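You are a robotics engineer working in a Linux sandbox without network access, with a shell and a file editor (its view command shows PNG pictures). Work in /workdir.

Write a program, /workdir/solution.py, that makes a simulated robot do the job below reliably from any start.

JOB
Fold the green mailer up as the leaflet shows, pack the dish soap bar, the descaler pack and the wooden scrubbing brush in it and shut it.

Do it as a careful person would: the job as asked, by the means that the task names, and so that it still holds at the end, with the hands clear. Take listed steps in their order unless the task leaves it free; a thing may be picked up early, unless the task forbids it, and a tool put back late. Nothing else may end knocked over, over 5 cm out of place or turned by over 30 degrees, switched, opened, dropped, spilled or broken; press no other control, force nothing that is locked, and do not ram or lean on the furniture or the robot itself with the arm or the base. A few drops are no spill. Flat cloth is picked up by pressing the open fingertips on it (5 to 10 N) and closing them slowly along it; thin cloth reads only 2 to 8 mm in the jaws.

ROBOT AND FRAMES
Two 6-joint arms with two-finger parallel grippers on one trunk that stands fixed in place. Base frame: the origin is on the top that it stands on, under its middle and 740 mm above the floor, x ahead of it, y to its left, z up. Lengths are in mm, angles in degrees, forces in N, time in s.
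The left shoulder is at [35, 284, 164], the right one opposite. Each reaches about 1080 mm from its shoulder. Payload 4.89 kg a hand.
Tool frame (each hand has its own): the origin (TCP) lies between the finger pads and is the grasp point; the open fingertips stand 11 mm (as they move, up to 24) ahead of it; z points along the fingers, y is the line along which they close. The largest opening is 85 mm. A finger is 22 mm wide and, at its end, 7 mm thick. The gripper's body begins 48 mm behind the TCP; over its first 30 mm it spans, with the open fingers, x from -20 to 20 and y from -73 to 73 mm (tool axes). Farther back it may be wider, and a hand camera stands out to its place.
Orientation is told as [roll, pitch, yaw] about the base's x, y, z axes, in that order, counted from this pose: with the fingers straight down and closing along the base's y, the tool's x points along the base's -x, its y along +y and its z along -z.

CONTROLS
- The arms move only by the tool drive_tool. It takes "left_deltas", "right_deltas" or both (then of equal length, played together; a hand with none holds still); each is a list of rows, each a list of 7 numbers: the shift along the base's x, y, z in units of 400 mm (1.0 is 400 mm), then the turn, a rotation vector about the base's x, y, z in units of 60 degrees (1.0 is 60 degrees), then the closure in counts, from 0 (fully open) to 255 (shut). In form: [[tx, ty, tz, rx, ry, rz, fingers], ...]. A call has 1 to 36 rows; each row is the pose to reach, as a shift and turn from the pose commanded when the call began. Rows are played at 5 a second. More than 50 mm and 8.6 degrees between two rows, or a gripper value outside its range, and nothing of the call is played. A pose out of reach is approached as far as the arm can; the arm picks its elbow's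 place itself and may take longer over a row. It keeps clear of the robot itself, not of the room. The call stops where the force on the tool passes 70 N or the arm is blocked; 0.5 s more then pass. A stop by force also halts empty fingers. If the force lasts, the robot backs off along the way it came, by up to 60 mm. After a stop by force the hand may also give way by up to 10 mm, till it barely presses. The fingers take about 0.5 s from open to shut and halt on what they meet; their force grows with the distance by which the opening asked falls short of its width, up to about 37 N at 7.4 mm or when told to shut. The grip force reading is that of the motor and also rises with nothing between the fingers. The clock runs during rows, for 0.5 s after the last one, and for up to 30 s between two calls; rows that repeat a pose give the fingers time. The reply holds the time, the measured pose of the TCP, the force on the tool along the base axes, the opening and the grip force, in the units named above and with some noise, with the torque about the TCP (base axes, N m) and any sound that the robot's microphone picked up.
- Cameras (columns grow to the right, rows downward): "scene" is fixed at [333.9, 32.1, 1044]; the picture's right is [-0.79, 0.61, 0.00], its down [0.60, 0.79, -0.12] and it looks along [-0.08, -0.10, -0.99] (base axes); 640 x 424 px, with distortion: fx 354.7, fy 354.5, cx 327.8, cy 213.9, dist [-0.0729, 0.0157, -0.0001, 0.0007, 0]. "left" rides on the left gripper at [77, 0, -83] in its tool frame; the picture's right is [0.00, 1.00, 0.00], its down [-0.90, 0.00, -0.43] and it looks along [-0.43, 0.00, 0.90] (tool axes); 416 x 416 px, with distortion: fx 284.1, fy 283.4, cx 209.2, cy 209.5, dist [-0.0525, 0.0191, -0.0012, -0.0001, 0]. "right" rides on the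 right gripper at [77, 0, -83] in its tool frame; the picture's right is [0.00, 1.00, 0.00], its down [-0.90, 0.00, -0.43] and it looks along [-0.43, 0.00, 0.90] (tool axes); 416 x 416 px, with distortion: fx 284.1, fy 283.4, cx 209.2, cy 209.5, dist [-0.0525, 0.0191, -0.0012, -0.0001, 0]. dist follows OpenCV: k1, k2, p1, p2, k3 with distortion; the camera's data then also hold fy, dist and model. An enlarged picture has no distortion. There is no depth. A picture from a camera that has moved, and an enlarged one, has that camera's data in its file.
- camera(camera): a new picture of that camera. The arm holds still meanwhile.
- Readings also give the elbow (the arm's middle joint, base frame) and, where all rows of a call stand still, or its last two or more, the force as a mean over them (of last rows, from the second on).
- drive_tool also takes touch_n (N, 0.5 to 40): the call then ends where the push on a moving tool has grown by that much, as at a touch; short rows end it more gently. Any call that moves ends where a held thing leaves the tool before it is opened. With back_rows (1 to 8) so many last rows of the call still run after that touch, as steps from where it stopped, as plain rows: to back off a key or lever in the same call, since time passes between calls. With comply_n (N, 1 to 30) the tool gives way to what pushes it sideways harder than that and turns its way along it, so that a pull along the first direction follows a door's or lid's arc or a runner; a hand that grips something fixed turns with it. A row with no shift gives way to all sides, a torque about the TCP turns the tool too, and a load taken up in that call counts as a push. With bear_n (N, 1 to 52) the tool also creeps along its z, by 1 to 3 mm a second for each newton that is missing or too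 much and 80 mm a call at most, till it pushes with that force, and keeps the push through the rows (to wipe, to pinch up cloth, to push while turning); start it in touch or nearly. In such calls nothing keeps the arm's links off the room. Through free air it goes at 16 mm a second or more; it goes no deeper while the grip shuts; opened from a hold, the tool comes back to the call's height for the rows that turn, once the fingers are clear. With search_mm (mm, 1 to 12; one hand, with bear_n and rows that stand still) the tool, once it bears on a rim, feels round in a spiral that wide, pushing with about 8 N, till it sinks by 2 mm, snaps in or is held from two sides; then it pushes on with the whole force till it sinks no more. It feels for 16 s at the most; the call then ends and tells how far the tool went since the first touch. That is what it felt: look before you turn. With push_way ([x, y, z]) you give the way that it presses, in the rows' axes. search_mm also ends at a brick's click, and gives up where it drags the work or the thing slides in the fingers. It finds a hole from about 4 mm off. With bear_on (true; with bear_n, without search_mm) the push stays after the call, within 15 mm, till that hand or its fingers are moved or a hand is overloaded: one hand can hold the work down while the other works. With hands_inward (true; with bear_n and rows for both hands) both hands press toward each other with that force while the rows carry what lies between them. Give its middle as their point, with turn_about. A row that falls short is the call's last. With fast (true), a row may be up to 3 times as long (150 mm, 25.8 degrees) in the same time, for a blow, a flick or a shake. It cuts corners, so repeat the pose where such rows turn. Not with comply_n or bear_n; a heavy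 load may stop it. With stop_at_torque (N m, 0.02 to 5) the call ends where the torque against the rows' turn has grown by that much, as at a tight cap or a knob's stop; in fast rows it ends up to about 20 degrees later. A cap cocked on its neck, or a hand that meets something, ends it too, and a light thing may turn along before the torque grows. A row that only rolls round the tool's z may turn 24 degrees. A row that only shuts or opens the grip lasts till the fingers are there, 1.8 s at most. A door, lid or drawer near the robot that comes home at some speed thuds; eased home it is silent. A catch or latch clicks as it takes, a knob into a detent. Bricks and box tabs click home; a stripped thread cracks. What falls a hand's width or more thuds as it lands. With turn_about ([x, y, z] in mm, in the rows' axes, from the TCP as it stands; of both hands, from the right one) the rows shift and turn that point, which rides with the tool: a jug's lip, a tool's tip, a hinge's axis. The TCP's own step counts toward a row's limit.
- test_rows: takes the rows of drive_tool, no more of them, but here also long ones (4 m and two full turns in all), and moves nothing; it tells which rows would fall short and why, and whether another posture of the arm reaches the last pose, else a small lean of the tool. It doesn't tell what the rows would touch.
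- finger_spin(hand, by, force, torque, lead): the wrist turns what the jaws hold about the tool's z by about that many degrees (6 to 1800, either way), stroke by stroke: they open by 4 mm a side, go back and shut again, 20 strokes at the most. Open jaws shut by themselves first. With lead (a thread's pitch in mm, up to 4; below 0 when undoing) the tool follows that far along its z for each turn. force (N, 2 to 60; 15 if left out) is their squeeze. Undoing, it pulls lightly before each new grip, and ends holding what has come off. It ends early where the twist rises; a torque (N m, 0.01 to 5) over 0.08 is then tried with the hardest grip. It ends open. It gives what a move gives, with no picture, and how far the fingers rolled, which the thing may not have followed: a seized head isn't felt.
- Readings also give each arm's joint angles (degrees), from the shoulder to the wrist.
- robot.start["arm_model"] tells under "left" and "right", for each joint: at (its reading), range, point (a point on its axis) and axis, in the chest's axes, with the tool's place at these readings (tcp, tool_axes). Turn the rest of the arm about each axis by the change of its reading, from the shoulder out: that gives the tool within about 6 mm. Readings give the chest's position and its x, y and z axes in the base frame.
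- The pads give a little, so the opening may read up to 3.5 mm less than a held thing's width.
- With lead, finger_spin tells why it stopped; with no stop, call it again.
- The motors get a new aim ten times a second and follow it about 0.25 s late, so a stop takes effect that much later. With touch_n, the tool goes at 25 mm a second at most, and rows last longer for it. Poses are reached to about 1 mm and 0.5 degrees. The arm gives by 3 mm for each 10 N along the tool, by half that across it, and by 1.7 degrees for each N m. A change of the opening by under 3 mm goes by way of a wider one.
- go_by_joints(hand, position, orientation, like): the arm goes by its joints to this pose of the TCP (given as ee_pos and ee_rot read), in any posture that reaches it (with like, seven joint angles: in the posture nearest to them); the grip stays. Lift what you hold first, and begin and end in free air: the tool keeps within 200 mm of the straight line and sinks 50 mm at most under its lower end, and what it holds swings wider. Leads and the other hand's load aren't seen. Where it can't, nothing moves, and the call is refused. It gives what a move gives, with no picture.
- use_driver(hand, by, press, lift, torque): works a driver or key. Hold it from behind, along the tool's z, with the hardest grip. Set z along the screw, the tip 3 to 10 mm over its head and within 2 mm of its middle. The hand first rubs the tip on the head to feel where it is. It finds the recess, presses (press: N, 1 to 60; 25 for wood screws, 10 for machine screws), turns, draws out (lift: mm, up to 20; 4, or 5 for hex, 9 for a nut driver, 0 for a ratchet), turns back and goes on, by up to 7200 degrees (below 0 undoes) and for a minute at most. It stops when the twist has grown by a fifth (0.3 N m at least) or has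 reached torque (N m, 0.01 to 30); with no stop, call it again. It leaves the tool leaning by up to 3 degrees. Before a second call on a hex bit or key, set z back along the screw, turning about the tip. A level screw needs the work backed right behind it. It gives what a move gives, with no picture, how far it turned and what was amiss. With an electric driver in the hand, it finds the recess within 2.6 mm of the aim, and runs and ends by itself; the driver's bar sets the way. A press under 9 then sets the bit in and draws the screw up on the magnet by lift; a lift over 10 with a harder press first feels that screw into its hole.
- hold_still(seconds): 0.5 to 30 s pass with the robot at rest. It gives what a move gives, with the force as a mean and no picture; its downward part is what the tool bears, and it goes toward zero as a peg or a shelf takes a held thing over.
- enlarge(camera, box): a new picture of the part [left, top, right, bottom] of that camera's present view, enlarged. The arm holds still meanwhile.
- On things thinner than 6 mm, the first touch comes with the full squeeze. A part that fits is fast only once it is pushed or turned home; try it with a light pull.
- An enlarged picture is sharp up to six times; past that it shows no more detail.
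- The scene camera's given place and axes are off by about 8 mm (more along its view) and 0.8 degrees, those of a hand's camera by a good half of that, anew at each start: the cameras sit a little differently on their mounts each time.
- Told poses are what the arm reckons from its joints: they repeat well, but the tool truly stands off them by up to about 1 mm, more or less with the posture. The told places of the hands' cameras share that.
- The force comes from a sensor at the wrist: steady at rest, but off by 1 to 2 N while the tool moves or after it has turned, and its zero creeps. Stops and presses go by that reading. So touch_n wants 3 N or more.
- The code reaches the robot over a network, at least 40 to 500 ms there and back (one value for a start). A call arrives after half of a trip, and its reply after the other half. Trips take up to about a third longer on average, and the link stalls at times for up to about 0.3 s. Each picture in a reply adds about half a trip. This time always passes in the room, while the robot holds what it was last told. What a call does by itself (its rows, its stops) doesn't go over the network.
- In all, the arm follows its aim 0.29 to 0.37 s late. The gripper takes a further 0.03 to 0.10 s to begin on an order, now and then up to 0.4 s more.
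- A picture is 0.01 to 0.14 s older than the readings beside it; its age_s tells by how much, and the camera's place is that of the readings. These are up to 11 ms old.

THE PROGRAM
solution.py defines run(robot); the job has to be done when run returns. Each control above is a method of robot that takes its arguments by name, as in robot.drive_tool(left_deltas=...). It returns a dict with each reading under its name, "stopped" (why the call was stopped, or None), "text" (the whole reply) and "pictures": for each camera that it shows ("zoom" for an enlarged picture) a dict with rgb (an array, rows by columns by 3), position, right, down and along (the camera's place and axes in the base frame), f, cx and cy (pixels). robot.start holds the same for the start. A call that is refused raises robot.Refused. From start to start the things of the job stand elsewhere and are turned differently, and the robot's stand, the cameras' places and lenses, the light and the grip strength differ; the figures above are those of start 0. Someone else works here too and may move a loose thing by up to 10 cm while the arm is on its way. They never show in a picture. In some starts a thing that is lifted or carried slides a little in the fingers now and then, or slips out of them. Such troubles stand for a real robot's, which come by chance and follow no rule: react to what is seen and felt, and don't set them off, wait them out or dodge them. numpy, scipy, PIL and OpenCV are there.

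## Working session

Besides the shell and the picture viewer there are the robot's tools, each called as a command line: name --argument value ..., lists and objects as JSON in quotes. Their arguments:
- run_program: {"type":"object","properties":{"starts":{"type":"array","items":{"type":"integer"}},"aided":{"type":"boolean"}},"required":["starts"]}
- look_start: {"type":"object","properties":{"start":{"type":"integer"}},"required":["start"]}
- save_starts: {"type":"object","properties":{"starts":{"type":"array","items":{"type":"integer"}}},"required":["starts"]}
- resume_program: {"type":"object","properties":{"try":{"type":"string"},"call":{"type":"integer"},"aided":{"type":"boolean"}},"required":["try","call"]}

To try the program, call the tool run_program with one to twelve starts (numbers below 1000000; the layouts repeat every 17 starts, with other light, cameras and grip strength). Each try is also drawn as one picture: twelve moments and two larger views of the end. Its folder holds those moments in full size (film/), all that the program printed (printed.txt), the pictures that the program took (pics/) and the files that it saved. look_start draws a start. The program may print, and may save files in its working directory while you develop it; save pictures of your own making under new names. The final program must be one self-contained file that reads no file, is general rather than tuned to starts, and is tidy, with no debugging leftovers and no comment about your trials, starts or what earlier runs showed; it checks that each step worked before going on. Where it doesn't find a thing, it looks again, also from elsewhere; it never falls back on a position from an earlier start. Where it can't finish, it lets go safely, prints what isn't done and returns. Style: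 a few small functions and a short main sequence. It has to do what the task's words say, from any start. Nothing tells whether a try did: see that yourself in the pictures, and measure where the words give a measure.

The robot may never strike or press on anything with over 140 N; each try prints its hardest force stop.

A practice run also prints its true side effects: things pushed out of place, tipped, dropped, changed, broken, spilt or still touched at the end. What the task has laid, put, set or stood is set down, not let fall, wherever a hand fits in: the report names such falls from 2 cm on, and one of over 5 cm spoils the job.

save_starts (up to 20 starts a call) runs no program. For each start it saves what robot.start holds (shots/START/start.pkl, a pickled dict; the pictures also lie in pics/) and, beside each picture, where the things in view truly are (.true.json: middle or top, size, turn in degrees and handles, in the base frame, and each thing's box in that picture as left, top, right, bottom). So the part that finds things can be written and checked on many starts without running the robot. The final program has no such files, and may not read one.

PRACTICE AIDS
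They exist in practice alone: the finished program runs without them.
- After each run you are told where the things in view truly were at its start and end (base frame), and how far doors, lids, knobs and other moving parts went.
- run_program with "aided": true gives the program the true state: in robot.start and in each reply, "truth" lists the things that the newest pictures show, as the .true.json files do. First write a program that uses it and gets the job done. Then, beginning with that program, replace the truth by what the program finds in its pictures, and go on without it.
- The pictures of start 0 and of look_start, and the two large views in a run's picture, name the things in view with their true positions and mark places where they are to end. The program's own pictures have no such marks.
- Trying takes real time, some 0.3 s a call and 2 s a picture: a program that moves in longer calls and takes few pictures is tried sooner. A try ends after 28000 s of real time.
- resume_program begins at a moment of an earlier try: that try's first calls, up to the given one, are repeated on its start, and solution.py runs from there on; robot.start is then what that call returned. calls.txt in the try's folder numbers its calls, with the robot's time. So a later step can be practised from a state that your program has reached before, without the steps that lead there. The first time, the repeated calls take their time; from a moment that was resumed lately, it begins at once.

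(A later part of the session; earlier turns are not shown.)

run_program --starts '[1702,3415,5114,6804,8506,10209,11911,13612,15313,17010]' --aided true

```text
start 1702: the program ran to its end; ended at 752 s after 243 calls; force stops 0; side effects: none; picture: runs/035_start1702/film.png
truly, at the start (base frame, mm): green mailer middle [18.0, 212.0, 2.0], turned -70.0 degrees; dish soap bar middle [136.0, -255.0, 18.0], turned -64.0 degrees; green mailer inside top [22.0, 213.0, 3.0], turned -70.0 degrees; descaler pack middle [269.0, -199.0, 18.0], turned -69.0 degrees; wooden scrubbing brush middle [202.0, -227.0, 19.0], turned -70.0 degrees; mailer leaflet middle [511.0, 52.0, 133.0], turned -107.0 degrees; green mailer tuck flap middle [267.0, 302.0, 2.0], turned to -0.0 degrees (shut 90.0, open 0.0); green mailer right lid wing middle [225.0, 169.0, 2.0], turned to 0.0 degrees (shut 90.0, open 0.0); bread board middle [202.0, -227.0, 5.0], turned -67.0 degrees; green mailer lid middle [187.0, 273.0, 2.0], turned to -0.0 degrees (shut 90.0, open 0.0)
truly, at the end (base frame, mm): green mailer middle [229.0, 99.0, 2.0], turned 93.0 degrees; dish soap bar middle [229.0, 47.0, 12.0], turned -177.0 degrees; descaler pack middle [221.0, 154.0, 12.0], turned -174.0 degrees; wooden scrubbing brush middle [236.0, -125.0, 24.0], turned 110.0 degrees; green mailer right lid wing middle [179.0, 194.0, 123.0], turned to 65.5 degrees (shut 90.0, open 0.0); green mailer right wall top middle [225.0, 194.0, 64.0], turned to 93.2 degrees (shut 90.0, open 0.0); green mailer right outer wall middle [225.0, 198.0, 33.0], turned to 89.6 degrees (shut 90.0, open 0.0); green mailer right back ear middle [190.0, 193.0, 34.0], turned to 89.5 degrees (shut 90.0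, open 0.0); green mailer lid middle [162.0, 96.0, 122.0], turned to 2.6 degrees (shut 90.0, open 0.0); green mailer back wall middle [167.0, 96.0, 33.0], turned to 85.0 degrees (shut 90.0, open 0.0); green mailer front wall middle [289.0, 102.0, 33.0], turned to 89.1 degrees (shut 90.0, open 0.0); green mailer tuck flap middle [159.0, 96.0, 207.0], turned to 0.6 degrees (shut 90.0, open 0.0); green mailer left lid wing middle [189.0, 9.0, 123.0], turned to 86.6 degrees (shut 90.0, open 0.0); green mailer left wall top middle [233.0, 4.0, 64.0], turned to 93.3 degrees (shut 90.0, open 0.0); green mailer left inner wall middle [233.0, 8.0, 33.0], turned to 86.1 degrees (shut 90.0, open 0.0); green mailer left outer wall middle [234.0, 1.0, 33.0], turned to 89.6 degrees (shut 90.0, open 0.0)
truly, parts that move: green mailer tuck flap turns from 90 (shut) to 0 (open) degrees: -0 at the start, -29.3 to 91.1 on the way, 0.6 at the end; green mailer right lid wing turns from 90 (shut) to 0 (open) degrees: 0 at the start, 0 to 96 on the way, 65.5 at the end; green mailer lid turns from 90 (shut) to 0 (open) degrees: -0 at the start, -0 to 16 on the way, 2.6 at the end; green mailer back wall turns from 90 (shut) to 0 (open) degrees: -0 at the start, -0.1 to 139.2 on the way, 85 at the end; green mailer right back ear turns from 90 (shut) to 0 (open) degrees: 0 at the start, -1.2 to 161.9 on the way, 89.5 at the end; green mailer right outer wall turns from 90 (shut) to 0 (open) degrees: -0 at the start, -0 to 90.4 on the way, 89.6 at the end; green mailer right wall top turns from 90 (shut) to 0 (open) degrees: 0 at the start, 0 to 98.9 on the way, 93.2 at the end; green mailer left lid wing turns from 90 (shut) to 0 (open) degrees: 0 at the start, 0 to 95.8 on the way, 86.6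 at the end
Trying again: the wooden scrubbing brush slipped out.
Trying again: the wooden scrubbing brush was not gripped.
Trying again: a hand was held up on its way.
not done: pack the wooden scrubbing brush a hand was held up on its way

start 3415: the program ran to its end; ended at 718 s after 250 calls; force stops 0; side effects: none; picture: runs/035_start3415/film.png
truly, at the start (base frame, mm): green mailer middle [146.0, 243.0, 2.0], turned -110.0 degrees; dish soap bar middle [98.0, -180.0, 18.0], turned -133.0 degrees; green mailer inside top [150.0, 242.0, 3.0], turned -110.0 degrees; descaler pack middle [197.0, -285.0, 18.0], turned -138.0 degrees; wooden scrubbing brush middle [148.0, -233.0, 19.0], turned -139.0 degrees; mailer leaflet middle [551.0, -4.0, 133.0], turned -87.0 degrees; green mailer tuck flap middle [395.0, 153.0, 2.0], turned to -0.0 degrees (shut 90.0, open 0.0); green mailer left lid wing middle [353.0, 285.0, 2.0], turned to 0.0 degrees (shut 90.0, open 0.0); green mailer lid middle [315.0, 182.0, 2.0], turned to -0.0 degrees (shut 90.0, open 0.0); green mailer left back ear middle [272.0, 327.0, 2.0], turned to 0.0 degrees (shut 90.0, open 0.0); green mailer right lid wing middle [278.0, 78.0, 2.0], turned to 0.0 degrees (shut 90.0, open 0.0); green mailer back wall middle [231.0, 212.0, 2.0], turned to -0.0 degrees (shut 90.0, open 0.0)
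truly, at the end (base frame, mm): mailer leaflet middle [554.0, -5.0, 133.0], turned -88.0 degrees; green mailer right wall top middle [228.0, 189.0, 64.0], turned to 93.3 degrees (shut 90.0, open 0.0); green mailer right inner wall middle [228.0, 185.0, 33.0], turned to 86.1 degrees (shut 90.0, open 0.0); green mailer left wall top middle [234.0, -1.0, 64.0], turned to 92.0 degrees (shut 90.0, open 0.0); green mailer front wall middle [291.0, 96.0, 33.0], turned to 88.9 degrees (shut 90.0, open 0.0); green mailer tuck flap middle [287.0, 96.0, 32.0], turned to 88.5 degrees (shut 90.0, open 0.0); green mailer left outer wall middle [234.0, -5.0, 33.0], turned to 89.6 degrees (shut 90.0, open 0.0); green mailer lid middle [231.0, 94.0, 62.0], turned to 91.1 degrees (shut 90.0, open 0.0); green mailer left lid wing middle [233.0, 6.0, 39.0], turned to 89.0 degrees (shut 90.0, open 0.0); bread board middle [148.0, -233.0, 5.0], turned -136.0 degrees; green mailer back wall middle [173.0, 92.0, 33.0], turned to 91.2 degrees (shut 90.0, open 0.0)
truly, parts that move: green mailer tuck flap turns from 90 (shut) to 0 (open) degrees: -0 at the start, -28.4 to 113.2 on the way, 88.5 at the end; green mailer left lid wing turns from 90 (shut) to 0 (open) degrees: 0 at the start, 0 to 96.9 on the way, 89 at the end; green mailer lid turns from 90 (shut) to 0 (open) degrees: -0 at the start, -8.4 to 91.1 on the way, 91.1 at the end; green mailer left back ear turns from 90 (shut) to 0 (open) degrees: 0 at the start, -6.8 to 160.5 on the way, 89.5 at the end; green mailer right lid wing turns from 90 (shut) to 0 (open) degrees: 0 at the start, 0 to 93.8 on the way, 89 at the end; green mailer back wall turns from 90 (shut) to 0 (open) degrees: -0 at the start, -0.1 to 139.3 on the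 way, 91.2 at the end; green mailer left wall top turns from 90 (shut) to 0 (open) degrees: 0 at the start, 0 to 98.2 on the way, 92 at the end; green mailer left inner wall turns from 90 (shut) to 0 (open) degrees: 0 at the start, 0 to 107.8 on the way, 87.3 at the end

start 5114: the program ran to its end; ended at 686 s after 261 calls; force stops 0; side effects: none; picture: runs/035_start5114/film.png
truly, at the start (base frame, mm): green mailer middle [279.0, -209.0, 2.0], turned 55.0 degrees; dish soap bar middle [224.0, 119.0, 18.0], turned -76.0 degrees; green mailer inside top [276.0, -207.0, 3.0], turned 55.0 degrees; descaler pack middle [366.0, 145.0, 18.0], turned -81.0 degrees; wooden scrubbing brush middle [295.0, 132.0, 19.0], turned -82.0 degrees; green mailer right front ear middle [422.0, -162.0, 2.0], turned to -0.0 degrees (shut 90.0, open 0.0); green mailer front wall middle [353.0, -261.0, 2.0], turned to 0.0 degrees (shut 90.0, open 0.0); bread board middle [295.0, 132.0, 5.0], turned -79.0 degrees; green mailer right inner wall middle [394.0, -46.0, 2.0], turned to 0.0 degrees (shut 90.0, open 0.0); green mailer right wall top middle [374.0, -74.0, 2.0], turned to 0.0 degrees (shut 90.0, open 0.0); green mailer left front ear middle [282.0, -359.0, 2.0], turned to -0.0 degrees (shut 90.0, open 0.0); green mailer right outer wall middle [354.0, -103.0, 2.0], turned to -0.0 degrees (shut 90.0, open 0.0)
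truly, at the end (base frame, mm): bread board middle [292.0, 137.0, 5.0], turned -82.0 degrees; green mailer left wall top middle [230.0, -191.0, 64.0], turned to 94.1 degrees (shut 90.0, open 0.0); green mailer left outer wall middle [230.0, -194.0, 33.0], turned to 89.6 degrees (shut 90.0, open 0.0); green mailer left lid wing middle [229.0, -183.0, 39.0], turned to 88.7 degrees (shut 90.0, open 0.0); green mailer left inner wall middle [230.0, -187.0, 33.0], turned to 85.5 degrees (shut 90.0, open 0.0); green mailer right wall top middle [235.0, -1.0, 64.0], turned to 92.0 degrees (shut 90.0, open 0.0); green mailer front wall middle [292.0, -97.0, 33.0], turned to 88.8 degrees (shut 90.0, open 0.0); green mailer tuck flap middle [289.0, -97.0, 32.0], turned to 88.6 degrees (shut 90.0, open 0.0); green mailer lid middle [232.0, -96.0, 62.0], turned to 91.0 degrees (shut 90.0, open 0.0); green mailer right outer wall middle [235.0, 3.0, 33.0], turned to 89.6 degrees (shut 90.0, open 0.0); green mailer right lid wing middle [234.0, -8.0, 39.0], turned to 89.0 degrees (shut 90.0, open 0.0); green mailer right inner wall middle [235.0, -4.0, 33.0], turned to 87.4 degrees (shut 90.0, open 0.0); green mailer back wall middle [174.0, -94.0, 33.0], turned to 91.2 degrees (shut 90.0, open 0.0)
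truly, parts that move: green mailer right front ear turns from 90 (shut) to 0 (open) degrees: -0 at the start, -18.4 to 161.9 on the way, 89.5 at the end; green mailer front wall turns from 90 (shut) to 0 (open) degrees: 0 at the start, 0 to 143 on the way, 88.8 at the end; green mailer right inner wall turns from 90 (shut) to 0 (open) degrees: 0 at the start, 0 to 108.2 on the way, 87.4 at the end; green mailer right wall top turns from 90 (shut) to 0 (open) degrees: 0 at the start, 0 to 94.6 on the way, 92 at the end; green mailer left front ear turns from 90 (shut) to 0 (open) degrees: -0 at the start, -18.4 to 163.6 on the way, 89.5 at the end; green mailer right outer wall turns from 90 (shut) to 0 (open) degrees: -0 at the start, -0.2 to 90.4 on the way, 89.6 at the end; green mailer left outer wall turns from 90 (shut) to 0 (open) degrees: -0 at the start, -0 to 90.9 on the way, 89.6 at the end; green mailer back wall turns from 90 (shut) to 0 (open) degrees: -0 at the start, -0.1 to 138.8 on the way, 91.2 at the end
Trying again: the descaler pack slipped out.

start 6804: the program ran to its end; ended at 780 s after 257 calls; force stops 0; side effects: none; picture: runs/035_start6804/film.png
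truly, at the start (base frame, mm): green mailer middle [96.0, -198.0, 2.0], turned 57.0 degrees; dish soap bar middle [207.0, 332.0, 18.0], turned -165.0 degrees; green mailer inside top [92.0, -195.0, 3.0], turned 57.0 degrees; descaler pack middle [237.0, 191.0, 18.0], turned -170.0 degrees; wooden scrubbing brush middle [222.0, 262.0, 19.0], turned -171.0 degrees; green mailer right front ear middle [236.0, -145.0, 2.0], turned to -0.0 degrees (shut 90.0, open 0.0)
truly, at the end (base frame, mm): green mailer left wall top middle [229.0, -190.0, 64.0], turned to 93.1 degrees (shut 90.0, open 0.0); green mailer left outer wall middle [229.0, -193.0, 33.0], turned to 89.6 degrees (shut 90.0, open 0.0); green mailer left lid wing middle [228.0, -182.0, 39.0], turned to 89.0 degrees (shut 90.0, open 0.0); green mailer left inner wall middle [229.0, -186.0, 33.0], turned to 86.2 degrees (shut 90.0, open 0.0); bread board middle [223.0, 257.0, 5.0], turned -168.0 degrees; green mailer right wall top middle [235.0, 1.0, 64.0], turned to 92.3 degrees (shut 90.0, open 0.0); green mailer front wall middle [291.0, -96.0, 33.0], turned to 89.0 degrees (shut 90.0, open 0.0); green mailer tuck flap middle [288.0, -96.0, 32.0], turned to 88.5 degrees (shut 90.0, open 0.0); green mailer right outer wall middle [235.0, 4.0, 33.0], turned to 89.6 degrees (shut 90.0, open 0.0); green mailer lid middle [232.0, -95.0, 62.0], turned to 91.1 degrees (shut 90.0, open 0.0); green mailer right lid wing middle [234.0, -7.0, 39.0], turned to 89.0 degrees (shut 90.0, open 0.0); green mailer right inner wall middle [235.0, -3.0, 33.0], turned to 87.0 degrees (shut 90.0, open 0.0); green mailer back wall middle [173.0, -93.0, 33.0], turned to 91.2 degrees (shut 90.0, open 0.0)
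truly, parts that move: green mailer right front ear turns from 90 (shut) to 0 (open) degrees: -0 at the start, -21.6 to 159.9 on the way, 89.5 at the end; green mailer right outer wall turns from 90 (shut) to 0 (open) degrees: -0 at the start, -0.2 to 90.4 on the way, 89.6 at the end; green mailer right back ear turns from 90 (shut) to 0 (open) degrees: 0 at the start, -6.8 to 159.9 on the way, 89.5 at the end; green mailer right wall top turns from 90 (shut) to 0 (open) degrees: 0 at the start, 0 to 98 on the way, 92.3 at the end; green mailer right inner wall turns from 90 (shut) to 0 (open) degrees: 0 at the start, 0 to 109.8 on the way, 87 at the end; green mailer back wall turns from 90 (shut) to 0 (open) degrees: -0 at the start, -0.1 to 139.2 on the way, 91.2 at the end; green mailer front wall turns from 90 (shut) to 0 (open) degrees: 0 at the start, 0 to 144.2 on the way, 89 at the end; green mailer lid turns from 90 (shut) to 0 (open) degrees: -0 at the start, -8.5 to 91.1 on the way, 91.1 at the end

start 8506: the program ran to its end; ended at 788 s after 249 calls; force stops 0; side effects: none; picture: runs/035_start8506/film.png
truly, at the start (base frame, mm): green mailer middle [179.0, -128.0, 2.0], turned 124.0 degrees; dish soap bar middle [348.0, 272.0, 18.0], turned 87.0 degrees; green mailer inside top [176.0, -130.0, 3.0], turned 124.0 degrees; descaler pack middle [205.0, 287.0, 18.0], turned 82.0 degrees; wooden scrubbing brush middle [277.0, 280.0, 19.0], turned 81.0 degrees; green mailer left front ear middle [321.0, -179.0, 2.0], turned to -0.0 degrees (shut 90.0, open 0.0); bread board middle [277.0, 280.0, 5.0], turned 84.0 degrees; green mailer front wall middle [254.0, -77.0, 2.0], turned to 0.0 degrees (shut 90.0, open 0.0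)
truly, at the end (base frame, mm): green mailer left wall top middle [229.0, -190.0, 64.0], turned to 92.7 degrees (shut 90.0, open 0.0); bread board middle [277.0, 280.0, 5.0], turned 84.0 degrees; green mailer left outer wall middle [229.0, -193.0, 33.0], turned to 89.6 degrees (shut 90.0, open 0.0); green mailer left lid wing middle [229.0, -182.0, 39.0], turned to 89.0 degrees (shut 90.0, open 0.0); green mailer left inner wall middle [229.0, -186.0, 33.0], turned to 86.7 degrees (shut 90.0, open 0.0); green mailer right wall top middle [235.0, 1.0, 64.0], turned to 92.2 degrees (shut 90.0, open 0.0); green mailer front wall middle [292.0, -96.0, 33.0], turned to 89.1 degrees (shut 90.0, open 0.0); green mailer tuck flap middle [289.0, -96.0, 32.0], turned to 88.5 degrees (shut 90.0, open 0.0); green mailer lid middle [232.0, -94.0, 62.0], turned to 91.1 degrees (shut 90.0, open 0.0); green mailer right outer wall middle [235.0, 4.0, 33.0], turned to 89.6 degrees (shut 90.0, open 0.0); green mailer right lid wing middle [234.0, -7.0, 39.0], turned to 89.0 degrees (shut 90.0, open 0.0); green mailer right inner wall middle [235.0, -3.0, 33.0], turned to 87.1 degrees (shut 90.0, open 0.0); green mailer back wall middle [174.0, -93.0, 33.0], turned to 91.2 degrees (shut 90.0, open 0.0)
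truly, parts that move: green mailer left front ear turns from 90 (shut) to 0 (open) degrees: -0 at the start, -22.6 to 162 on the way, 89.5 at the end; green mailer front wall turns from 90 (shut) to 0 (open) degrees: 0 at the start, 0 to 144.6 on the way, 89.1 at the end; green mailer left inner wall turns from 90 (shut) to 0 (open) degrees: 0 at the start, 0 to 110.5 on the way, 86.7 at the end; green mailer left wall top turns from 90 (shut) to 0 (open) degrees: 0 at the start, 0 to 99.1 on the way, 92.7 at the end; green mailer left outer wall turns from 90 (shut) to 0 (open) degrees: -0 at the start, -0 to 90.4 on the way, 89.6 at the end; green mailer back wall turns from 90 (shut) to 0 (open) degrees: -0 at the start, -0.1 to 139.3 on the way, 91.2 at the end; green mailer right outer wall turns from 90 (shut) to 0 (open) degrees: -0 at the start, -0.2 to 90.4 on the way, 89.6 at the end; green mailer right back ear turns from 90 (shut) to 0 (open) degrees: 0 at the start, -6.8 to 159.7 on the way, 89.5 at the end

start 10209: the program ran to its end; ended at 676 s after 248 calls; force stops 0; side effects: none; picture: runs/035_start10209/film.png
truly, at the start (base frame, mm): green mailer middle [177.0, -123.0, 2.0], turned 128.0 degrees; dish soap bar middle [208.0, 160.0, 18.0], turned -53.0 degrees; green mailer inside top [174.0, -125.0, 3.0], turned 128.0 degrees; descaler pack middle [328.0, 240.0, 18.0], turned -58.0 degrees; wooden scrubbing brush middle [268.0, 200.0, 19.0], turned -59.0 degrees; green mailer left front ear middle [322.0, -165.0, 2.0], turned to -0.0 degrees (shut 90.0, open 0.0); green mailer left inner wall middle [299.0, -281.0, 2.0], turned to 0.0 degrees (shut 90.0, open 0.0); green mailer left wall top middle [278.0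, -254.0, 2.0], turned to 0.0 degrees (shut 90.0, open 0.0); green mailer left outer wall middle [256.0, -226.0, 2.0], turned to -0.0 degrees (shut 90.0, open 0.0); green mailer front wall middle [249.0, -68.0, 2.0], turned to 0.0 degrees (shut 90.0, open 0.0)
truly, at the end (base frame, mm): bread board middle [268.0, 200.0, 5.0], turned -56.0 degrees; green mailer left wall top middle [226.0, -189.0, 64.0], turned to 94.0 degrees (shut 90.0, open 0.0); green mailer left lid wing middle [226.0, -182.0, 40.0], turned to 88.1 degrees (shut 90.0, open 0.0); green mailer left outer wall middle [226.0, -192.0, 33.0], turned to 89.6 degrees (shut 90.0, open 0.0); green mailer left inner wall middle [226.0, -186.0, 33.0], turned to 86.2 degrees (shut 90.0, open 0.0); green mailer right wall top middle [232.0, 1.0, 64.0], turned to 92.8 degrees (shut 90.0, open 0.0); green mailer front wall middle [289.0, -96.0, 33.0], turned to 88.3 degrees (shut 90.0, open 0.0); green mailer tuck flap middle [286.0, -96.0, 33.0], turned to 89.2 degrees (shut 90.0, open 0.0); green mailer right outer wall middle [232.0, 5.0, 33.0], turned to 89.6 degrees (shut 90.0, open 0.0); green mailer lid middle [229.0, -94.0, 63.0], turned to 90.3 degrees (shut 90.0, open 0.0); green mailer right lid wing middle [232.0, -6.0, 40.0], turned to 89.0 degrees (shut 90.0, open 0.0); green mailer right inner wall middle [232.0, -2.0, 33.0], turned to 86.5 degrees (shut 90.0, open 0.0); green mailer back wall middle [171.0, -92.0, 33.0], turned to 91.2 degrees (shut 90.0, open 0.0)
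truly, parts that move: green mailer left front ear turns from 90 (shut) to 0 (open) degrees: -0 at the start, -18.9 to 161.9 on the way, 89.5 at the end; green mailer left inner wall turns from 90 (shut) to 0 (open) degrees: 0 at the start, 0 to 110.3 on the way, 86.2 at the end; green mailer left wall top turns from 90 (shut) to 0 (open) degrees: 0 at the start, 0 to 98.3 on the way, 94 at the end; green mailer left outer wall turns from 90 (shut) to 0 (open) degrees: -0 at the start, -0 to 90.4 on the way, 89.6 at the end; green mailer front wall turns from 90 (shut) to 0 (open) degrees: 0 at the start, 0 to 143.2 on the way, 88.3 at the end; green mailer right outer wall turns from 90 (shut) to 0 (open) degrees: -0 at the start, -0.2 to 90.4 on the way, 89.6 at the end; green mailer back wall turns from 90 (shut) to 0 (open) degrees: -0 at the start, -0.1 to 138.9 on the way, 91.2 at the end; green mailer left back ear turns from 90 (shut) to 0 (open) degrees: 0 at the start, -1.2 to 159.4 on the way, 89.5 at the end

start 11911: the program ran to its end; ended at 694 s after 249 calls; force stops 0; side effects: none; picture: runs/035_start11911/film.png
truly, at the start (base frame, mm): green mailer middle [180.0, -98.0, 2.0], turned 111.0 degrees; dish soap bar middle [262.0, 300.0, 18.0], turned 171.0 degrees; green mailer inside top [176.0, -99.0, 3.0], turned 111.0 degrees; descaler pack middle [232.0, 159.0, 18.0], turned 166.0 degrees; wooden scrubbing brush middle [247.0, 230.0, 19.0], turned 165.0 degrees; green mailer left front ear middle [306.0, -180.0, 2.0], turned to -0.0 degrees (shut 90.0, open 0.0); green mailer front wall middle [264.0, -66.0, 2.0], turned to 0.0 degrees (shut 90.0, open 0.0)
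truly, at the end (base frame, mm): green mailer left wall top middle [226.0, -189.0, 64.0], turned to 92.0 degrees (shut 90.0, open 0.0); bread board middle [247.0, 230.0, 5.0], turned 168.0 degrees; green mailer left outer wall middle [226.0, -193.0, 33.0], turned to 89.6 degrees (shut 90.0, open 0.0); green mailer left lid wing middle [226.0, -181.0, 39.0], turned to 89.0 degrees (shut 90.0, open 0.0); green mailer left inner wall middle [226.0, -185.0, 33.0], turned to 87.3 degrees (shut 90.0, open 0.0); green mailer right wall top middle [230.0, 1.0, 64.0], turned to 91.5 degrees (shut 90.0, open 0.0); green mailer front wall middle [288.0, -95.0, 33.0], turned to 88.3 degrees (shut 90.0, open 0.0); green mailer tuck flap middle [284.0, -95.0, 32.0], turned to 88.5 degrees (shut 90.0, open 0.0); green mailer right outer wall middle [230.0, 4.0, 33.0], turned to 89.6 degrees (shut 90.0, open 0.0); green mailer lid middle [228.0, -94.0, 62.0], turned to 91.1 degrees (shut 90.0, open 0.0); green mailer right lid wing middle [229.0, -7.0, 39.0], turned to 89.0 degrees (shut 90.0, open 0.0); green mailer right inner wall middle [229.0, -3.0, 33.0], turned to 87.8 degrees (shut 90.0, open 0.0); green mailer back wall middle [170.0, -93.0, 33.0], turned to 91.2 degrees (shut 90.0, open 0.0)
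truly, parts that move: green mailer left front ear turns from 90 (shut) to 0 (open) degrees: -0 at the start, -17.5 to 161.3 on the way, 89.5 at the end; green mailer front wall turns from 90 (shut) to 0 (open) degrees: 0 at the start, 0 to 142.7 on the way, 88.3 at the end; green mailer left inner wall turns from 90 (shut) to 0 (open) degrees: 0 at the start, 0 to 109.4 on the way, 87.3 at the end; green mailer left wall top turns from 90 (shut) to 0 (open) degrees: 0 at the start, 0 to 96.8 on the way, 92 at the end; green mailer left outer wall turns from 90 (shut) to 0 (open) degrees: -0 at the start, -0 to 90.6 on the way, 89.6 at the end; green mailer back wall turns from 90 (shut) to 0 (open) degrees: -0 at the start, -0.1 to 139 on the way, 91.2 at the end; green mailer right outer wall turns from 90 (shut) to 0 (open) degrees: -0 at the start, -0.2 to 90.4 on the way, 89.6 at the end; green mailer right back ear turns from 90 (shut) to 0 (open) degrees: 0 at the start, -6.7 to 160.2 on the way, 89.5 at the end

start 13612: the program ran to its end; ended at 516 s after 184 calls; force stops 0; side effects: parcel is still touched; parcel right back ear is still touched; parcel right side is still touched; picture: runs/035_start13612/film.png
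truly, at the start (base frame, mm): green mailer middle [218.0, -169.0, 2.0], turned 56.0 degrees; dish soap bar middle [268.0, 202.0, 18.0], turned 59.0 degrees; green mailer inside top [215.0, -166.0, 3.0], turned 56.0 degrees; descaler pack middle [149.0, 283.0, 18.0], turned 54.0 degrees; wooden scrubbing brush middle [209.0, 243.0, 19.0], turned 53.0 degrees; green mailer right front ear middle [360.0, -117.0, 2.0], turned to -0.0 degrees (shut 90.0, open 0.0); green mailer right inner wall middle [329.0, -3.0, 2.0], turned to 0.0 degrees (shut 90.0, open 0.0); green mailer right wall top middle [310.0, -31.0, 2.0], turned to -0.0 degrees (shut 90.0, open 0.0); green mailer right outer wall middle [290.0, -60.0, 2.0], turned to -0.0 degrees (shut 90.0, open 0.0); green mailer front wall middle [293.0, -219.0, 2.0], turned to 0.0 degrees (shut 90.0, open 0.0)
truly, at the end (base frame, mm): green mailer middle [254.0, -161.0, 2.0], turned 121.0 degrees; dish soap bar middle [268.0, 202.0, 18.0], turned 59.0 degrees; green mailer inside top [250.0, -163.0, 3.0], turned 121.0 degrees; descaler pack middle [149.0, 283.0, 18.0], turned 54.0 degrees; wooden scrubbing brush middle [209.0, 243.0, 19.0], turned 53.0 degrees; green mailer right back ear middle [175.0, -97.0, 33.0], turned to 88.9 degrees (shut 90.0, open 0.0); green mailer left inner wall middle [309.0, -253.0, 68.0], turned to 66.7 degrees (shut 90.0, open 0.0); green mailer right outer wall middle [186.0, -50.0, 2.0], turned to 0.5 degrees (shut 90.0, open 0.0); green mailer right front ear middle [233.0, -58.0, 34.0], turned to 82.2 degrees (shut 90.0, open 0.0); green mailer left lid wing middle [259.0, -287.0, 123.0], turned to 0.2 degrees (shut 90.0, open 0.0); green mailer left wall top middle [325.0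, -278.0, 55.0], turned to 43.6 degrees (shut 90.0, open 0.0); green mailer right wall top middle [168.0, -20.0, 2.0], turned to 0.7 degrees (shut 90.0, open 0.0); green mailer left front ear middle [335.0, -226.0, 34.0], turned to 82.8 degrees (shut 90.0, open 0.0); green mailer left back ear middle [275.0, -262.0, 33.0], turned to 84.8 degrees (shut 90.0, open 0.0); green mailer left outer wall middle [315.0, -262.0, 27.0], turned to 51.3 degrees (shut 90.0, open 0.0); green mailer right lid wing middle [144.0, -98.0, 123.0], turned to 0.5 degrees (shut 90.0, open 0.0)
truly, parts that move: green mailer right front ear turns from 90 (shut) to 0 (open) degrees: -0 at the start, -22.2 to 161.4 on the way, 82.2 at the end; green mailer right inner wall turns from 90 (shut) to 0 (open) degrees: 0 at the start, 0 to 0 on the way, 0 at the end; green mailer right wall top turns from 90 (shut) to 0 (open) degrees: -0 at the start, -0 to 1.8 on the way, 0.7 at the end; green mailer right outer wall turns from 90 (shut) to 0 (open) degrees: -0 at the start, -0.2 to 19.5 on the way, 0.5 at the end; green mailer front wall turns from 90 (shut) to 0 (open) degrees: 0 at the start, 0 to 144.4 on the way, 83.8 at the end; green mailer left front ear turns from 90 (shut) to 0 (open) degrees: -0 at the start, -22.2 to 160.4 on the way, 82.8 at the end; green mailer back wall turns from 90 (shut) to 0 (open) degrees: -0 at the start, -0.1 to 139.2 on the way, 87.3 at the end; green mailer lid turns from 90 (shut) to 0 (open) degrees: -0 at the start, -0 to 16.3 on the way, 3.7 at the end
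Trying again: the side wall's tabs did not click home.
Trying again: the side wall's tabs did not click home.
Trying again: the side wall's tabs did not click home.
not done: roll in the near side wall the side wall's tabs did not click home

start 15313: the program ran to its end; ended at 753 s after 248 calls; force stops 0; side effects: none; picture: runs/035_start15313/film.png
truly, at the start (base frame, mm): green mailer middle [231.0, -191.0, 2.0], turned 62.0 degrees; dish soap bar middle [154.0, 226.0, 18.0], turned -62.0 degrees; green mailer inside top [228.0, -189.0, 3.0], turned 62.0 degrees; descaler pack middle [284.0, 288.0, 18.0], turned -67.0 degrees; wooden scrubbing brush middle [219.0, 257.0, 19.0], turned -68.0 degrees; green mailer right front ear middle [367.0, -125.0, 2.0], turned to -0.0 degrees (shut 90.0, open 0.0); green mailer front wall middle [311.0, -233.0, 2.0], turned to 0.0 degrees (shut 90.0, open 0.0); green mailer right wall top middle [308.0, -45.0, 2.0], turned to 0.0 degrees (shut 90.0, open 0.0); green mailer right inner wall middle [324.0, -15.0, 2.0], turned to 0.0 degrees (shut 90.0, open 0.0); green mailer right outer wall middle [292.0, -76.0, 2.0], turned to -0.0 degrees (shut 90.0, open 0.0); bread board middle [219.0, 257.0, 5.0], turned -65.0 degrees
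truly, at the end (base frame, mm): green mailer left wall top middle [229.0, -191.0, 64.0], turned to 94.2 degrees (shut 90.0, open 0.0); green mailer left lid wing middle [229.0, -183.0, 40.0], turned to 88.6 degrees (shut 90.0, open 0.0); green mailer left outer wall middle [229.0, -194.0, 33.0], turned to 89.6 degrees (shut 90.0, open 0.0); green mailer left inner wall middle [229.0, -187.0, 33.0], turned to 85.5 degrees (shut 90.0, open 0.0); bread board middle [219.0, 257.0, 5.0], turned -65.0 degrees; green mailer right wall top middle [233.0, 0.0, 64.0], turned to 92.4 degrees (shut 90.0, open 0.0); green mailer front wall middle [291.0, -97.0, 33.0], turned to 88.8 degrees (shut 90.0, open 0.0); green mailer tuck flap middle [287.0, -97.0, 33.0], turned to 89.2 degrees (shut 90.0, open 0.0); green mailer lid middle [231.0, -96.0, 63.0], turned to 90.4 degrees (shut 90.0, open 0.0); green mailer right outer wall middle [233.0, 3.0, 33.0], turned to 89.6 degrees (shut 90.0, open 0.0); green mailer right lid wing middle [233.0, -8.0, 40.0], turned to 89.0 degrees (shut 90.0, open 0.0); green mailer right inner wall middle [233.0, -4.0, 33.0], turned to 86.9 degrees (shut 90.0, open 0.0); green mailer back wall middle [173.0, -94.0, 33.0], turned to 91.2 degrees (shut 90.0, open 0.0)
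truly, parts that move: green mailer right front ear turns from 90 (shut) to 0 (open) degrees: -0 at the start, -21.9 to 159.6 on the way, 89.5 at the end; green mailer front wall turns from 90 (shut) to 0 (open) degrees: 0 at the start, 0 to 144.3 on the way, 88.8 at the end; green mailer right wall top turns from 90 (shut) to 0 (open) degrees: 0 at the start, 0 to 98.5 on the way, 92.4 at the end; green mailer right inner wall turns from 90 (shut) to 0 (open) degrees: 0 at the start, 0 to 109.7 on the way, 86.9 at the end; green mailer right outer wall turns from 90 (shut) to 0 (open) degrees: -0 at the start, -0.2 to 90.4 on the way, 89.6 at the end; green mailer left front ear turns from 90 (shut) to 0 (open) degrees: -0 at the start, -21.9 to 160.5 on the way, 89.5 at the end; green mailer back wall turns from 90 (shut) to 0 (open) degrees: -0 at the start, -0.1 to 138.9 on the way, 91.2 at the end; green mailer left back ear turns from 90 (shut) to 0 (open) degrees: 0 at the start, -1.2 to 161.8 on the way, 89.5 at the end

start 17010: the program ran to its end; ended at 721 s after 246 calls; force stops 0; side effects: none; picture: runs/035_start17010/film.png
truly, at the start (base frame, mm): green mailer middle [276.0, -243.0, 2.0], turned 88.0 degrees; dish soap bar middle [136.0, 128.0, 18.0], turned -13.0 degrees; green mailer inside top [272.0, -243.0, 3.0], turned 88.0 degrees; descaler pack middle [175.0, 267.0, 18.0], turned -18.0 degrees; wooden scrubbing brush middle [156.0, 198.0, 19.0], turned -19.0 degrees; green mailer front wall middle [367.0, -247.0, 2.0], turned to 0.0 degrees (shut 90.0, open 0.0); green mailer right front ear middle [371.0, -126.0, 2.0], turned to -0.0 degrees (shut 90.0, open 0.0); green mailer left front ear middle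 [360.0, -368.0, 2.0], turned to -0.0 degrees (shut 90.0, open 0.0); green mailer right outer wall middle [282.0, -113.0, 2.0], turned to -0.0 degrees (shut 90.0, open 0.0); green mailer right inner wall middle [285.0, -44.0, 2.0], turned to 0.0 degrees (shut 90.0, open 0.0); green mailer left outer wall middle [271.0, -373.0, 2.0], turned to -0.0 degrees (shut 90.0, open 0.0); green mailer right wall top middle [283.0, -78.0, 2.0], turned to 0.0 degrees (shut 90.0, open 0.0); green mailer left wall top middle [269.0, -408.0, 2.0], turned to 0.0 degrees (shut 90.0, open 0.0)
truly, at the end (base frame, mm): green mailer left wall top middle [228.0, -190.0, 64.0], turned to 94.0 degrees (shut 90.0, open 0.0); green mailer left outer wall middle [228.0, -194.0, 33.0], turned to 89.6 degrees (shut 90.0, open 0.0); green mailer left lid wing middle [227.0, -183.0, 39.0], turned to 88.2 degrees (shut 90.0, open 0.0); green mailer left inner wall middle [228.0, -187.0, 33.0], turned to 86.1 degrees (shut 90.0, open 0.0); green mailer right wall top middle [233.0, 0.0, 64.0], turned to 92.2 degrees (shut 90.0, open 0.0); green mailer front wall middle [290.0, -97.0, 33.0], turned to 88.4 degrees (shut 90.0, open 0.0); green mailer tuck flap middle [287.0, -97.0, 32.0], turned to 88.7 degrees (shut 90.0, open 0.0); green mailer lid middle [230.0, -95.0, 62.0], turned to 90.9 degrees (shut 90.0, open 0.0); green mailer right outer wall middle [233.0, 3.0, 33.0], turned to 89.6 degrees (shut 90.0, open 0.0); green mailer right lid wing middle [233.0, -8.0, 39.0], turned to 89.0 degrees (shut 90.0, open 0.0); green mailer right inner wall middle [233.0, -4.0, 33.0], turned to 87.1 degrees (shut 90.0, open 0.0); bread board middle [156.0, 198.0, 5.0], turned -16.0 degrees; green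 mailer back wall middle [172.0, -93.0, 33.0], turned to 91.2 degrees (shut 90.0, open 0.0)
truly, parts that move: green mailer front wall turns from 90 (shut) to 0 (open) degrees: 0 at the start, 0 to 144.1 on the way, 88.4 at the end; green mailer right front ear turns from 90 (shut) to 0 (open) degrees: -0 at the start, -21.3 to 159.9 on the way, 89.5 at the end; green mailer left front ear turns from 90 (shut) to 0 (open) degrees: -0 at the start, -21.3 to 161.9 on the way, 89.5 at the end; green mailer right outer wall turns from 90 (shut) to 0 (open) degrees: -0 at the start, -0.2 to 90.4 on the way, 89.6 at the end; green mailer right inner wall turns from 90 (shut) to 0 (open) degrees: 0 at the start, 0 to 108.7 on the way, 87.1 at the end; green mailer left outer wall turns from 90 (shut) to 0 (open) degrees: -0 at the start, -0 to 90.4 on the way, 89.6 at the end; green mailer right wall top turns from 90 (shut) to 0 (open) degrees: 0 at the start, 0 to 97.9 on the way, 92.2 at the end; green mailer left wall top turns from 90 (shut) to 0 (open) degrees: 0 at the start, 0 to 98.2 on the way, 94 at the end
```

```bash
cd /workdir; cat lg.sh; ./lg.sh 035_start13612 '/== 5/,/FAIL/p' 210
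```

```text
#!/bin/bash
# lg.sh run_start 'sed ranges' [width]
sed -n "${2:-1,\$}p" /workdir/runs/*$1/log.txt | sed -E 's/\[ /[/g; s/\.[0-9]? /  /g; s/\.[0-9]?\]/]/g; s/ +/ /g; s/-0([] ])/0\1/g; s/ e\[0 0 0\]//g; s/; the commanded pose is now the measured one//; s/\(the readings are from after the stop\)//; s/ t[0-9]+ / /' | cut -c1-${3:-200}sed: -e expression #1, char 15: extra characters after command
```

```bash
cd /workdir; ./lg.sh 035_start1702 '/== 12/,$p' 330
```

```text
sed: -e expression #1, char 11: extra characters after command
```

```bash
cd /workdir; ./lg.sh 035_start13612 '/== 5/,/FAIL/' 210
```

```text
== 5 turn in the near ears @53
#54 fly<slide L g50 F[0 0 0] R g50 F[2 0 2] |
#55 slide<ears L F[0 0 0] R g2 F[2 0 2] | BW75 FW89
#56 slide<ears L F[0 0 0] R g30 F[2 0 3 ] | mailer[254,-160,2],123,0 FW86
#57 fly<view L g85 F[-1 0 -1] R g49 F[0 0 0] |
#58 view<look left |
 SEE mailer 0,133 [254, -160,4] 212,2 err [0,3 -0,2] -0,8 
#59 fly<hold_down L g0 F[2 0 2] R g0 F[0 0 2] |
#60 hold_down<ears L e[0 0 14] g0 F[11 0 36] R g0 F[1 0 2] |
#61 ears L F[11 -1 36 ] R g0 F[1 0 2] | BW79 LBE161
#62 ears L F[10 -1 35] R g0 F[2 0 2] | LBE84
#63 fly<ears L F[9 0 35] R g0 F[0 0 -1] |
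#64 fly<ears L F[8 0 36] R g0 F[-3 0 -2] |
#65 ears L F[8 0 35] R e[0 0 0 ] g0 F[-3 0 -3] | LFE160
#66 ears L F[8 -1 35] R g0 F[-2 -1 -3] | FW82 LFE82
#67 fly<view L g85 F[-1 0 -2] R g49 F[0 0 0 ] |
#68 view<look left |
 SEE mailer 0,141 [254,4 -160,4] 212,4 err [-0, -0,7] -0,6 
== 6 roll in the near side wall @68
#69 fly<slide L g49 F[0 0 0] R g49 F[2 0 2] |
#70 slide<side_wall L F[0 0 0] R g2 F[2 0 2] | BW75 FW88
#71 slide<side_wall L F[0 0 0] R g30 F[2 0 2] | FW86
#72 fly<view L g85 F[-2 0 -2] R e[0 0 0 ] g49 F[0 0 0] |
#73 view<look left |
 SEE mailer 0,135 [253,8 -160,4] 212,3 err [0,2 -0,4] -0,7 
#74 fly<hold_side L g36 F[3 0 3] R g59 F[-2 0 -3] |
#75 hold_side<side_wall L e[0 0 3] g2 F[3 2 9] R F[-2 0 -3 ] | mailer[254,-160,3],122,2 BW84 RBE90
#76 hold_side<side_wall L e[0 0 10] g2 F[8 2 30] R F[-2 0 -2] | mailer[254,-160,2],122,0
#77 raise_side<side_wall L e[0 0 8] g3 F[3 -1 24] R F[-2 0 -3] | mailer[254,-155,34],124,19 ROW19
#78 raise_side<side_wall L F[4 -1 24] R g59 F[-2 0 -3] | LOW4
#79 raise_side<side_wall L e[-1 0 10] g3 F[6 0 30 ] R g59 F[-3 -1 -3] | mailer[257,-160,4],124,1 LIW7 LOW55 LWT8 ROW5
#80 raise_side<side_wall L F[5 0 29] R g50 F[-3 0 -3] | mailer[257,-160,2],123,1 LBE89 LFE89 LIW5 LOW86
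#81 raise_side<side_wall L F[6 0 29] R e[0 0 1 ] g50 F[-5 0 -2] | LBE92 LFE92 LIW9 LOW90 LWT12
#82 raise_side<side_wall L F[5 0 29] R g50 F[-6 0 -1] | LBE102 LFE101 LIW12 LWT30
#83 raise_side<side_wall L F[5 0 30] R e[0 0 1] g50 F[-6 0 -1] | LWT49
#84 raise_side<side_wall L F[5 0 30] R e[0 0 1] g50 F[-4 -1 0] | LWT68
#85 raise_side<side_wall L F[5 0 30] R e[0 0 2] g50 F[-3 1 1] | LBE95 LFE95 LIW14 LWT86
#86 raise_side<side_wall L F[6 0 30] R g58 F[-3 0 -3 ] | LIW2 LOW50 LWT42
#87 raise_side<side_wall L F[5 0 30 ] R g57 F[-3 0 -2] | LBE90 LFE90 LIW9 LOW90 LWT72
#88 roll_in<side_wall L F[5 0 30] R e[0 0 1] g54 F[-3 -1 0] | LIW20 LWT82
#89 roll_in<side_wall L F[5 0 29] R e[0 0 1 ] g49 F[-3 0 0] | LIW35 LWT87
#90 roll_in<side_wall L F[5 0 30 ] R e[0 0 1] g46 F[-2 -1 -1] | LIW51
#91 roll_in<side_wall L F[6 0 29] R g40 F[-1 0 -2] | LIW66
#92 roll_in<side_wall L F[5 0 30 ] R g35 F[-2 0 -2] | LIW75
#93 roll_in<side_wall L F[6 0 30] R e[0 0 1] g17 F[-4 0 -1] | LIW104 LWT70
#94 roll_in<side_wall L F[7 0 30] R g9 F[-7 0 -2] | LIW111
#95 roll_in<side_wall L F[7 0 30] R e[0 0 1] g9 F[-7 0 -2] |
#96 roll_in<side_wall L F[7 0 30] R e[0 0 5] g9 F[-2 3 12] |
#97 roll_in<side_wall L F[7 0 30] R g36 F[-2 0 -3] |
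#98 roll_in<side_wall L F[6 0 30] R g0 F[-2 0 -3] |
#99 roll_in<side_wall L F[6 0 30] R e[0 0 12] g0 F[-1 7 31] |
#100 roll_in<side_wall L F[6 0 30] R g0 F[-2 0 -3] |
 FAIL Trying again: the side wall's tabs did not click home.
```

```bash
cd /workdir; ./lg.sh 035_start1702 '/== 12/,$' 330
```

```text
== 12 pack the wooden scrubbing brush @193
#194 fly<view L g49 F[-1 0 0] R e[0 1 0] g83 F[2 1 3] | ['head pan, tilt: [-2.1, 64]']
#195 view<find right |
 SEE brush 0,131 [202,6 -226,8] 110,2 err [-0,6 0,1] 0,2 
#196 fly<view L g49 F[-1 0 0] R g83 F[2 1 3] | ['head pan, tilt: [-2.1, 64]']
#197 view<find right |
 SEE brush 0,142 [202,4 -227,2] 110,1 err [-0,3 0,3] 0,1 
#198 fly<pick L F[-1 0 0 ] R e[0 0 0 ] g60 F[6 1 4] | ['head pan, tilt: [-2.1, 64]']
#199 lower<pick L F[-1 1 0] R e[0 0 11 ] g60 F[1 -1 0] | ['head pan, tilt: [-2.1, 64]', "stopped in row 10 (right hand): the force on the tool changed by as much as was asked; the commanded pose now lies on the row's line, as far along as the tool got"]
#200 pick<pack L F[-1 1 0] R g36 F[0 0 0] | ['head pan, tilt: [-2.1, 64]']
#201 fly<pack L F[-1 0 0] R e[15 10 0] g22 F[-7 0 -4] | brush[236,-125,24],110,74 ['head pan, tilt: [-2.1, 64]', 'stopped in row 34 (right hand): the held thing left the tool']
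#202 fly<pack L e[0 0 0 ] g49 F[-1 0 0 ] R e[0 0 0 ] g22 F[-6 -1 -4] | ['head pan, tilt: [-2.1, 64]']
#203 pack L F[-1 1 0 ] R e[1 0 0] g22 F[-6 -1 -5] | ['head pan, tilt: [-2.1, 64]']
 FAIL Trying again: the wooden scrubbing brush slipped out.
#204 let_go L g69 F[-1 0 0] R F[-7 -1 -5] | ['head pan, tilt: [-2.1, 64]']
#205 let_go L F[-1 1 0] R e[0 0 0 ] g42 F[-6 -1 -5 ] | ['head pan, tilt: [-2.1, 64]']
#206 fly<let_go L g49 F[-1 1 0] R g49 F[-2 0 -2 ] | ['head pan, tilt: [-2.1, 64]']
#207 fly<view L g49 F[-1 1 0] R g84 F[-1 -1 0] | ['head pan, tilt: [-2.1, 64]']
#208 view<look right |
 SEE mailer 0,134 [229,2 96,3] -178,3 err [0,4 -0,8] -0,3 
#209 fly<view L g49 F[-1 0 0 ] R g84 F[-4 0 -1] | ['head pan, tilt: [-2.1, 64]']
#210 view<find right |
 SEE brush 0,060 [292,6 45,1] 171,1 err [-176,8 29,7] -28,9 
#211 fly<view L g49 F[-1 1 0] R g84 F[-5 0 -2] | ['head pan, tilt: [-2.1, 64]']
#212 view<find right |
 SEE brush 0,045 [261,8 -57,5] 99,0 err [-36,1 -62,6] -11,0 
#213 fly<pick L F[-1 0 0] R e[0 1 0] g60 F[-5 -2 -4] | ['head pan, tilt: [-2.1, 64]']
#214 lower<pick L F[-1 0 0] R e[0 0 1] g60 F[0 0 0] | ['head pan, tilt: [-2.1, 64]', "stopped in row 10 (right hand): the force on the tool changed by as much as was asked; the commanded pose now lies on the row's line, as far along as the tool got"]
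#215 pick<pack L F[-1 0 0 ] R g22 F[0 1 0] | ['head pan, tilt: [-2.1, 64]']
 FAIL Trying again: the wooden scrubbing brush was not gripped.
#216 let_go L e[0 0 0 ] g69 F[0 1 0] R F[0 1 0] | ['head pan, tilt: [-2.1, 64]']
#217 let_go L F[-1 1 0] R g42 F[0 0 -1] | ['head pan, tilt: [-2.1, 64]']
#218 fly<let_go L g49 F[-1 1 0] R g49 F[2 2 2] | leaflet[514,47,133],-106,0 ['head pan, tilt: [-2.1, 64]']
#219 fly<view L g49 F[-1 1 0] R g85 F[3 1 4] | ['head pan, tilt: [-2.1, 64]']
#220 view<look right |
 SEE mailer 0,133 [229,6 96,1] -178,2 err [0,1 -0,4] -0,2 
#221 fly<view L g49 F[-1 0 0] R g85 F[0 2 2] | ['head pan, tilt: [-2.1, 64]']
#222 view<find right |
 SEE brush 0,058 [289,4 46,1] 172,1 err [-176,8 29,4] -27,9 
#223 fly<view L g49 F[0 1 0] R g85 F[0 2 1] | ['head pan, tilt: [-2.1, 64]']
#224 view<find right |
#225 fly<view L g49 F[-1 1 0] R g85 F[-1 2 1] | ['head pan, tilt: [-2.1, 64]']
#226 view<find right |
 SEE brush 0,074 [204,4 46,5] 38,5 err [153,9 -82,1] 18,5 
#227 fly<view L g49 F[-1 1 0] R e[0 0 0 ] g85 F[0 0 4 ] | ['head pan, tilt: [-2.1, 64]']
#228 view<find right |
 SEE brush 0,198 [186,5 284,6] 107,8 err [-77,9 -405,1] -2,2 
#229 fly<pick L F[-1 1 0] R e[66 -29 51] g66 F[3 2 4] | RLW39 ['right hand out of reach, approached as far as the arm can: row 17 (row 17: the arm would meet the other arm; short by 12 mm and 5 degrees)', 'head pan, tilt: [-2.1, 64]']
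 FAIL Trying again: a hand was held up on its way.
#230 let_go L g69 F[0 1 0] R F[4 2 3] | ['head pan, tilt: [-2.1, 64]']
#231 lower<let_go L F[-1 1 0] R e[0 0 91] g60 F[0 0 0 ] | ['right hand out of reach, approached as far as the arm can: row 1 (row 1: the arm would meet the other arm; short by 3 mm and 0 degrees)', 'head pan, tilt: [-2.1, 64]']
#232 fly<let_go L g50 F[0 1 0] R g49 F[-1 0 -1] | pack[-58,7,12],-174,0 bar[49,2,12],-177,0 mailer[229,99,2],93,0 RLW65 ['head pan, tilt: [-2.1, 64]']
#233 fly<view L g50 F[0 0 0 ] R e[0 1 0] g85 F[0 -1 0] | ['head pan, tilt: [-2.1, 64]']
#234 view<look right |
 SEE mailer 0,138 [228,2 100, ] -177,3 err [1, -0,7] -0,3 
#235 fly<view L g50 F[-1 1 0] R e[0 0 -1] g85 F[-3 0 -1] | ['head pan, tilt: [-2.1, 64]']
#236 view<find right |
 SEE brush 0,062 [289,3 50,6] 172,2 err [-181,2 29, ] -27,8 
#237 fly<view L g50 F[0 0 0] R g85 F[-5 0 -2] | ['head pan, tilt: [-2.1, 64]']
#238 view<find right |
#239 fly<view L g50 F[0 1 0 ] R e[0 0 -1 ] g85 F[-4 0 -2] | ['head pan, tilt: [-2.1, 64]']
#240 view<find right |
 SEE brush 0,077 [205,5 51,7] 42,7 err [150,5 -97,5] 22,7 
#241 fly<view L g50 F[0 1 0] R e[-1 0 -1 ] g85 F[-3 -2 0] | ['head pan, tilt: [-2.1, 64]']
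#242 view<find right |
 SEE brush 0,167 [183,3 286,1] 133,4 err [-244,1 -335, ] 23,4 
#243 fly<pick L F[-1 0 0] R e[91 -38 59] g67 F[0 0 0] | TF1 ['right hand out of reach, approached as far as the arm can: row 14 (row 14: the arm would meet the other arm; short by 13 mm and 4 degrees)', 'head pan, tilt: [-2.1, 64]']
 FAIL a hand was held up on its way
```

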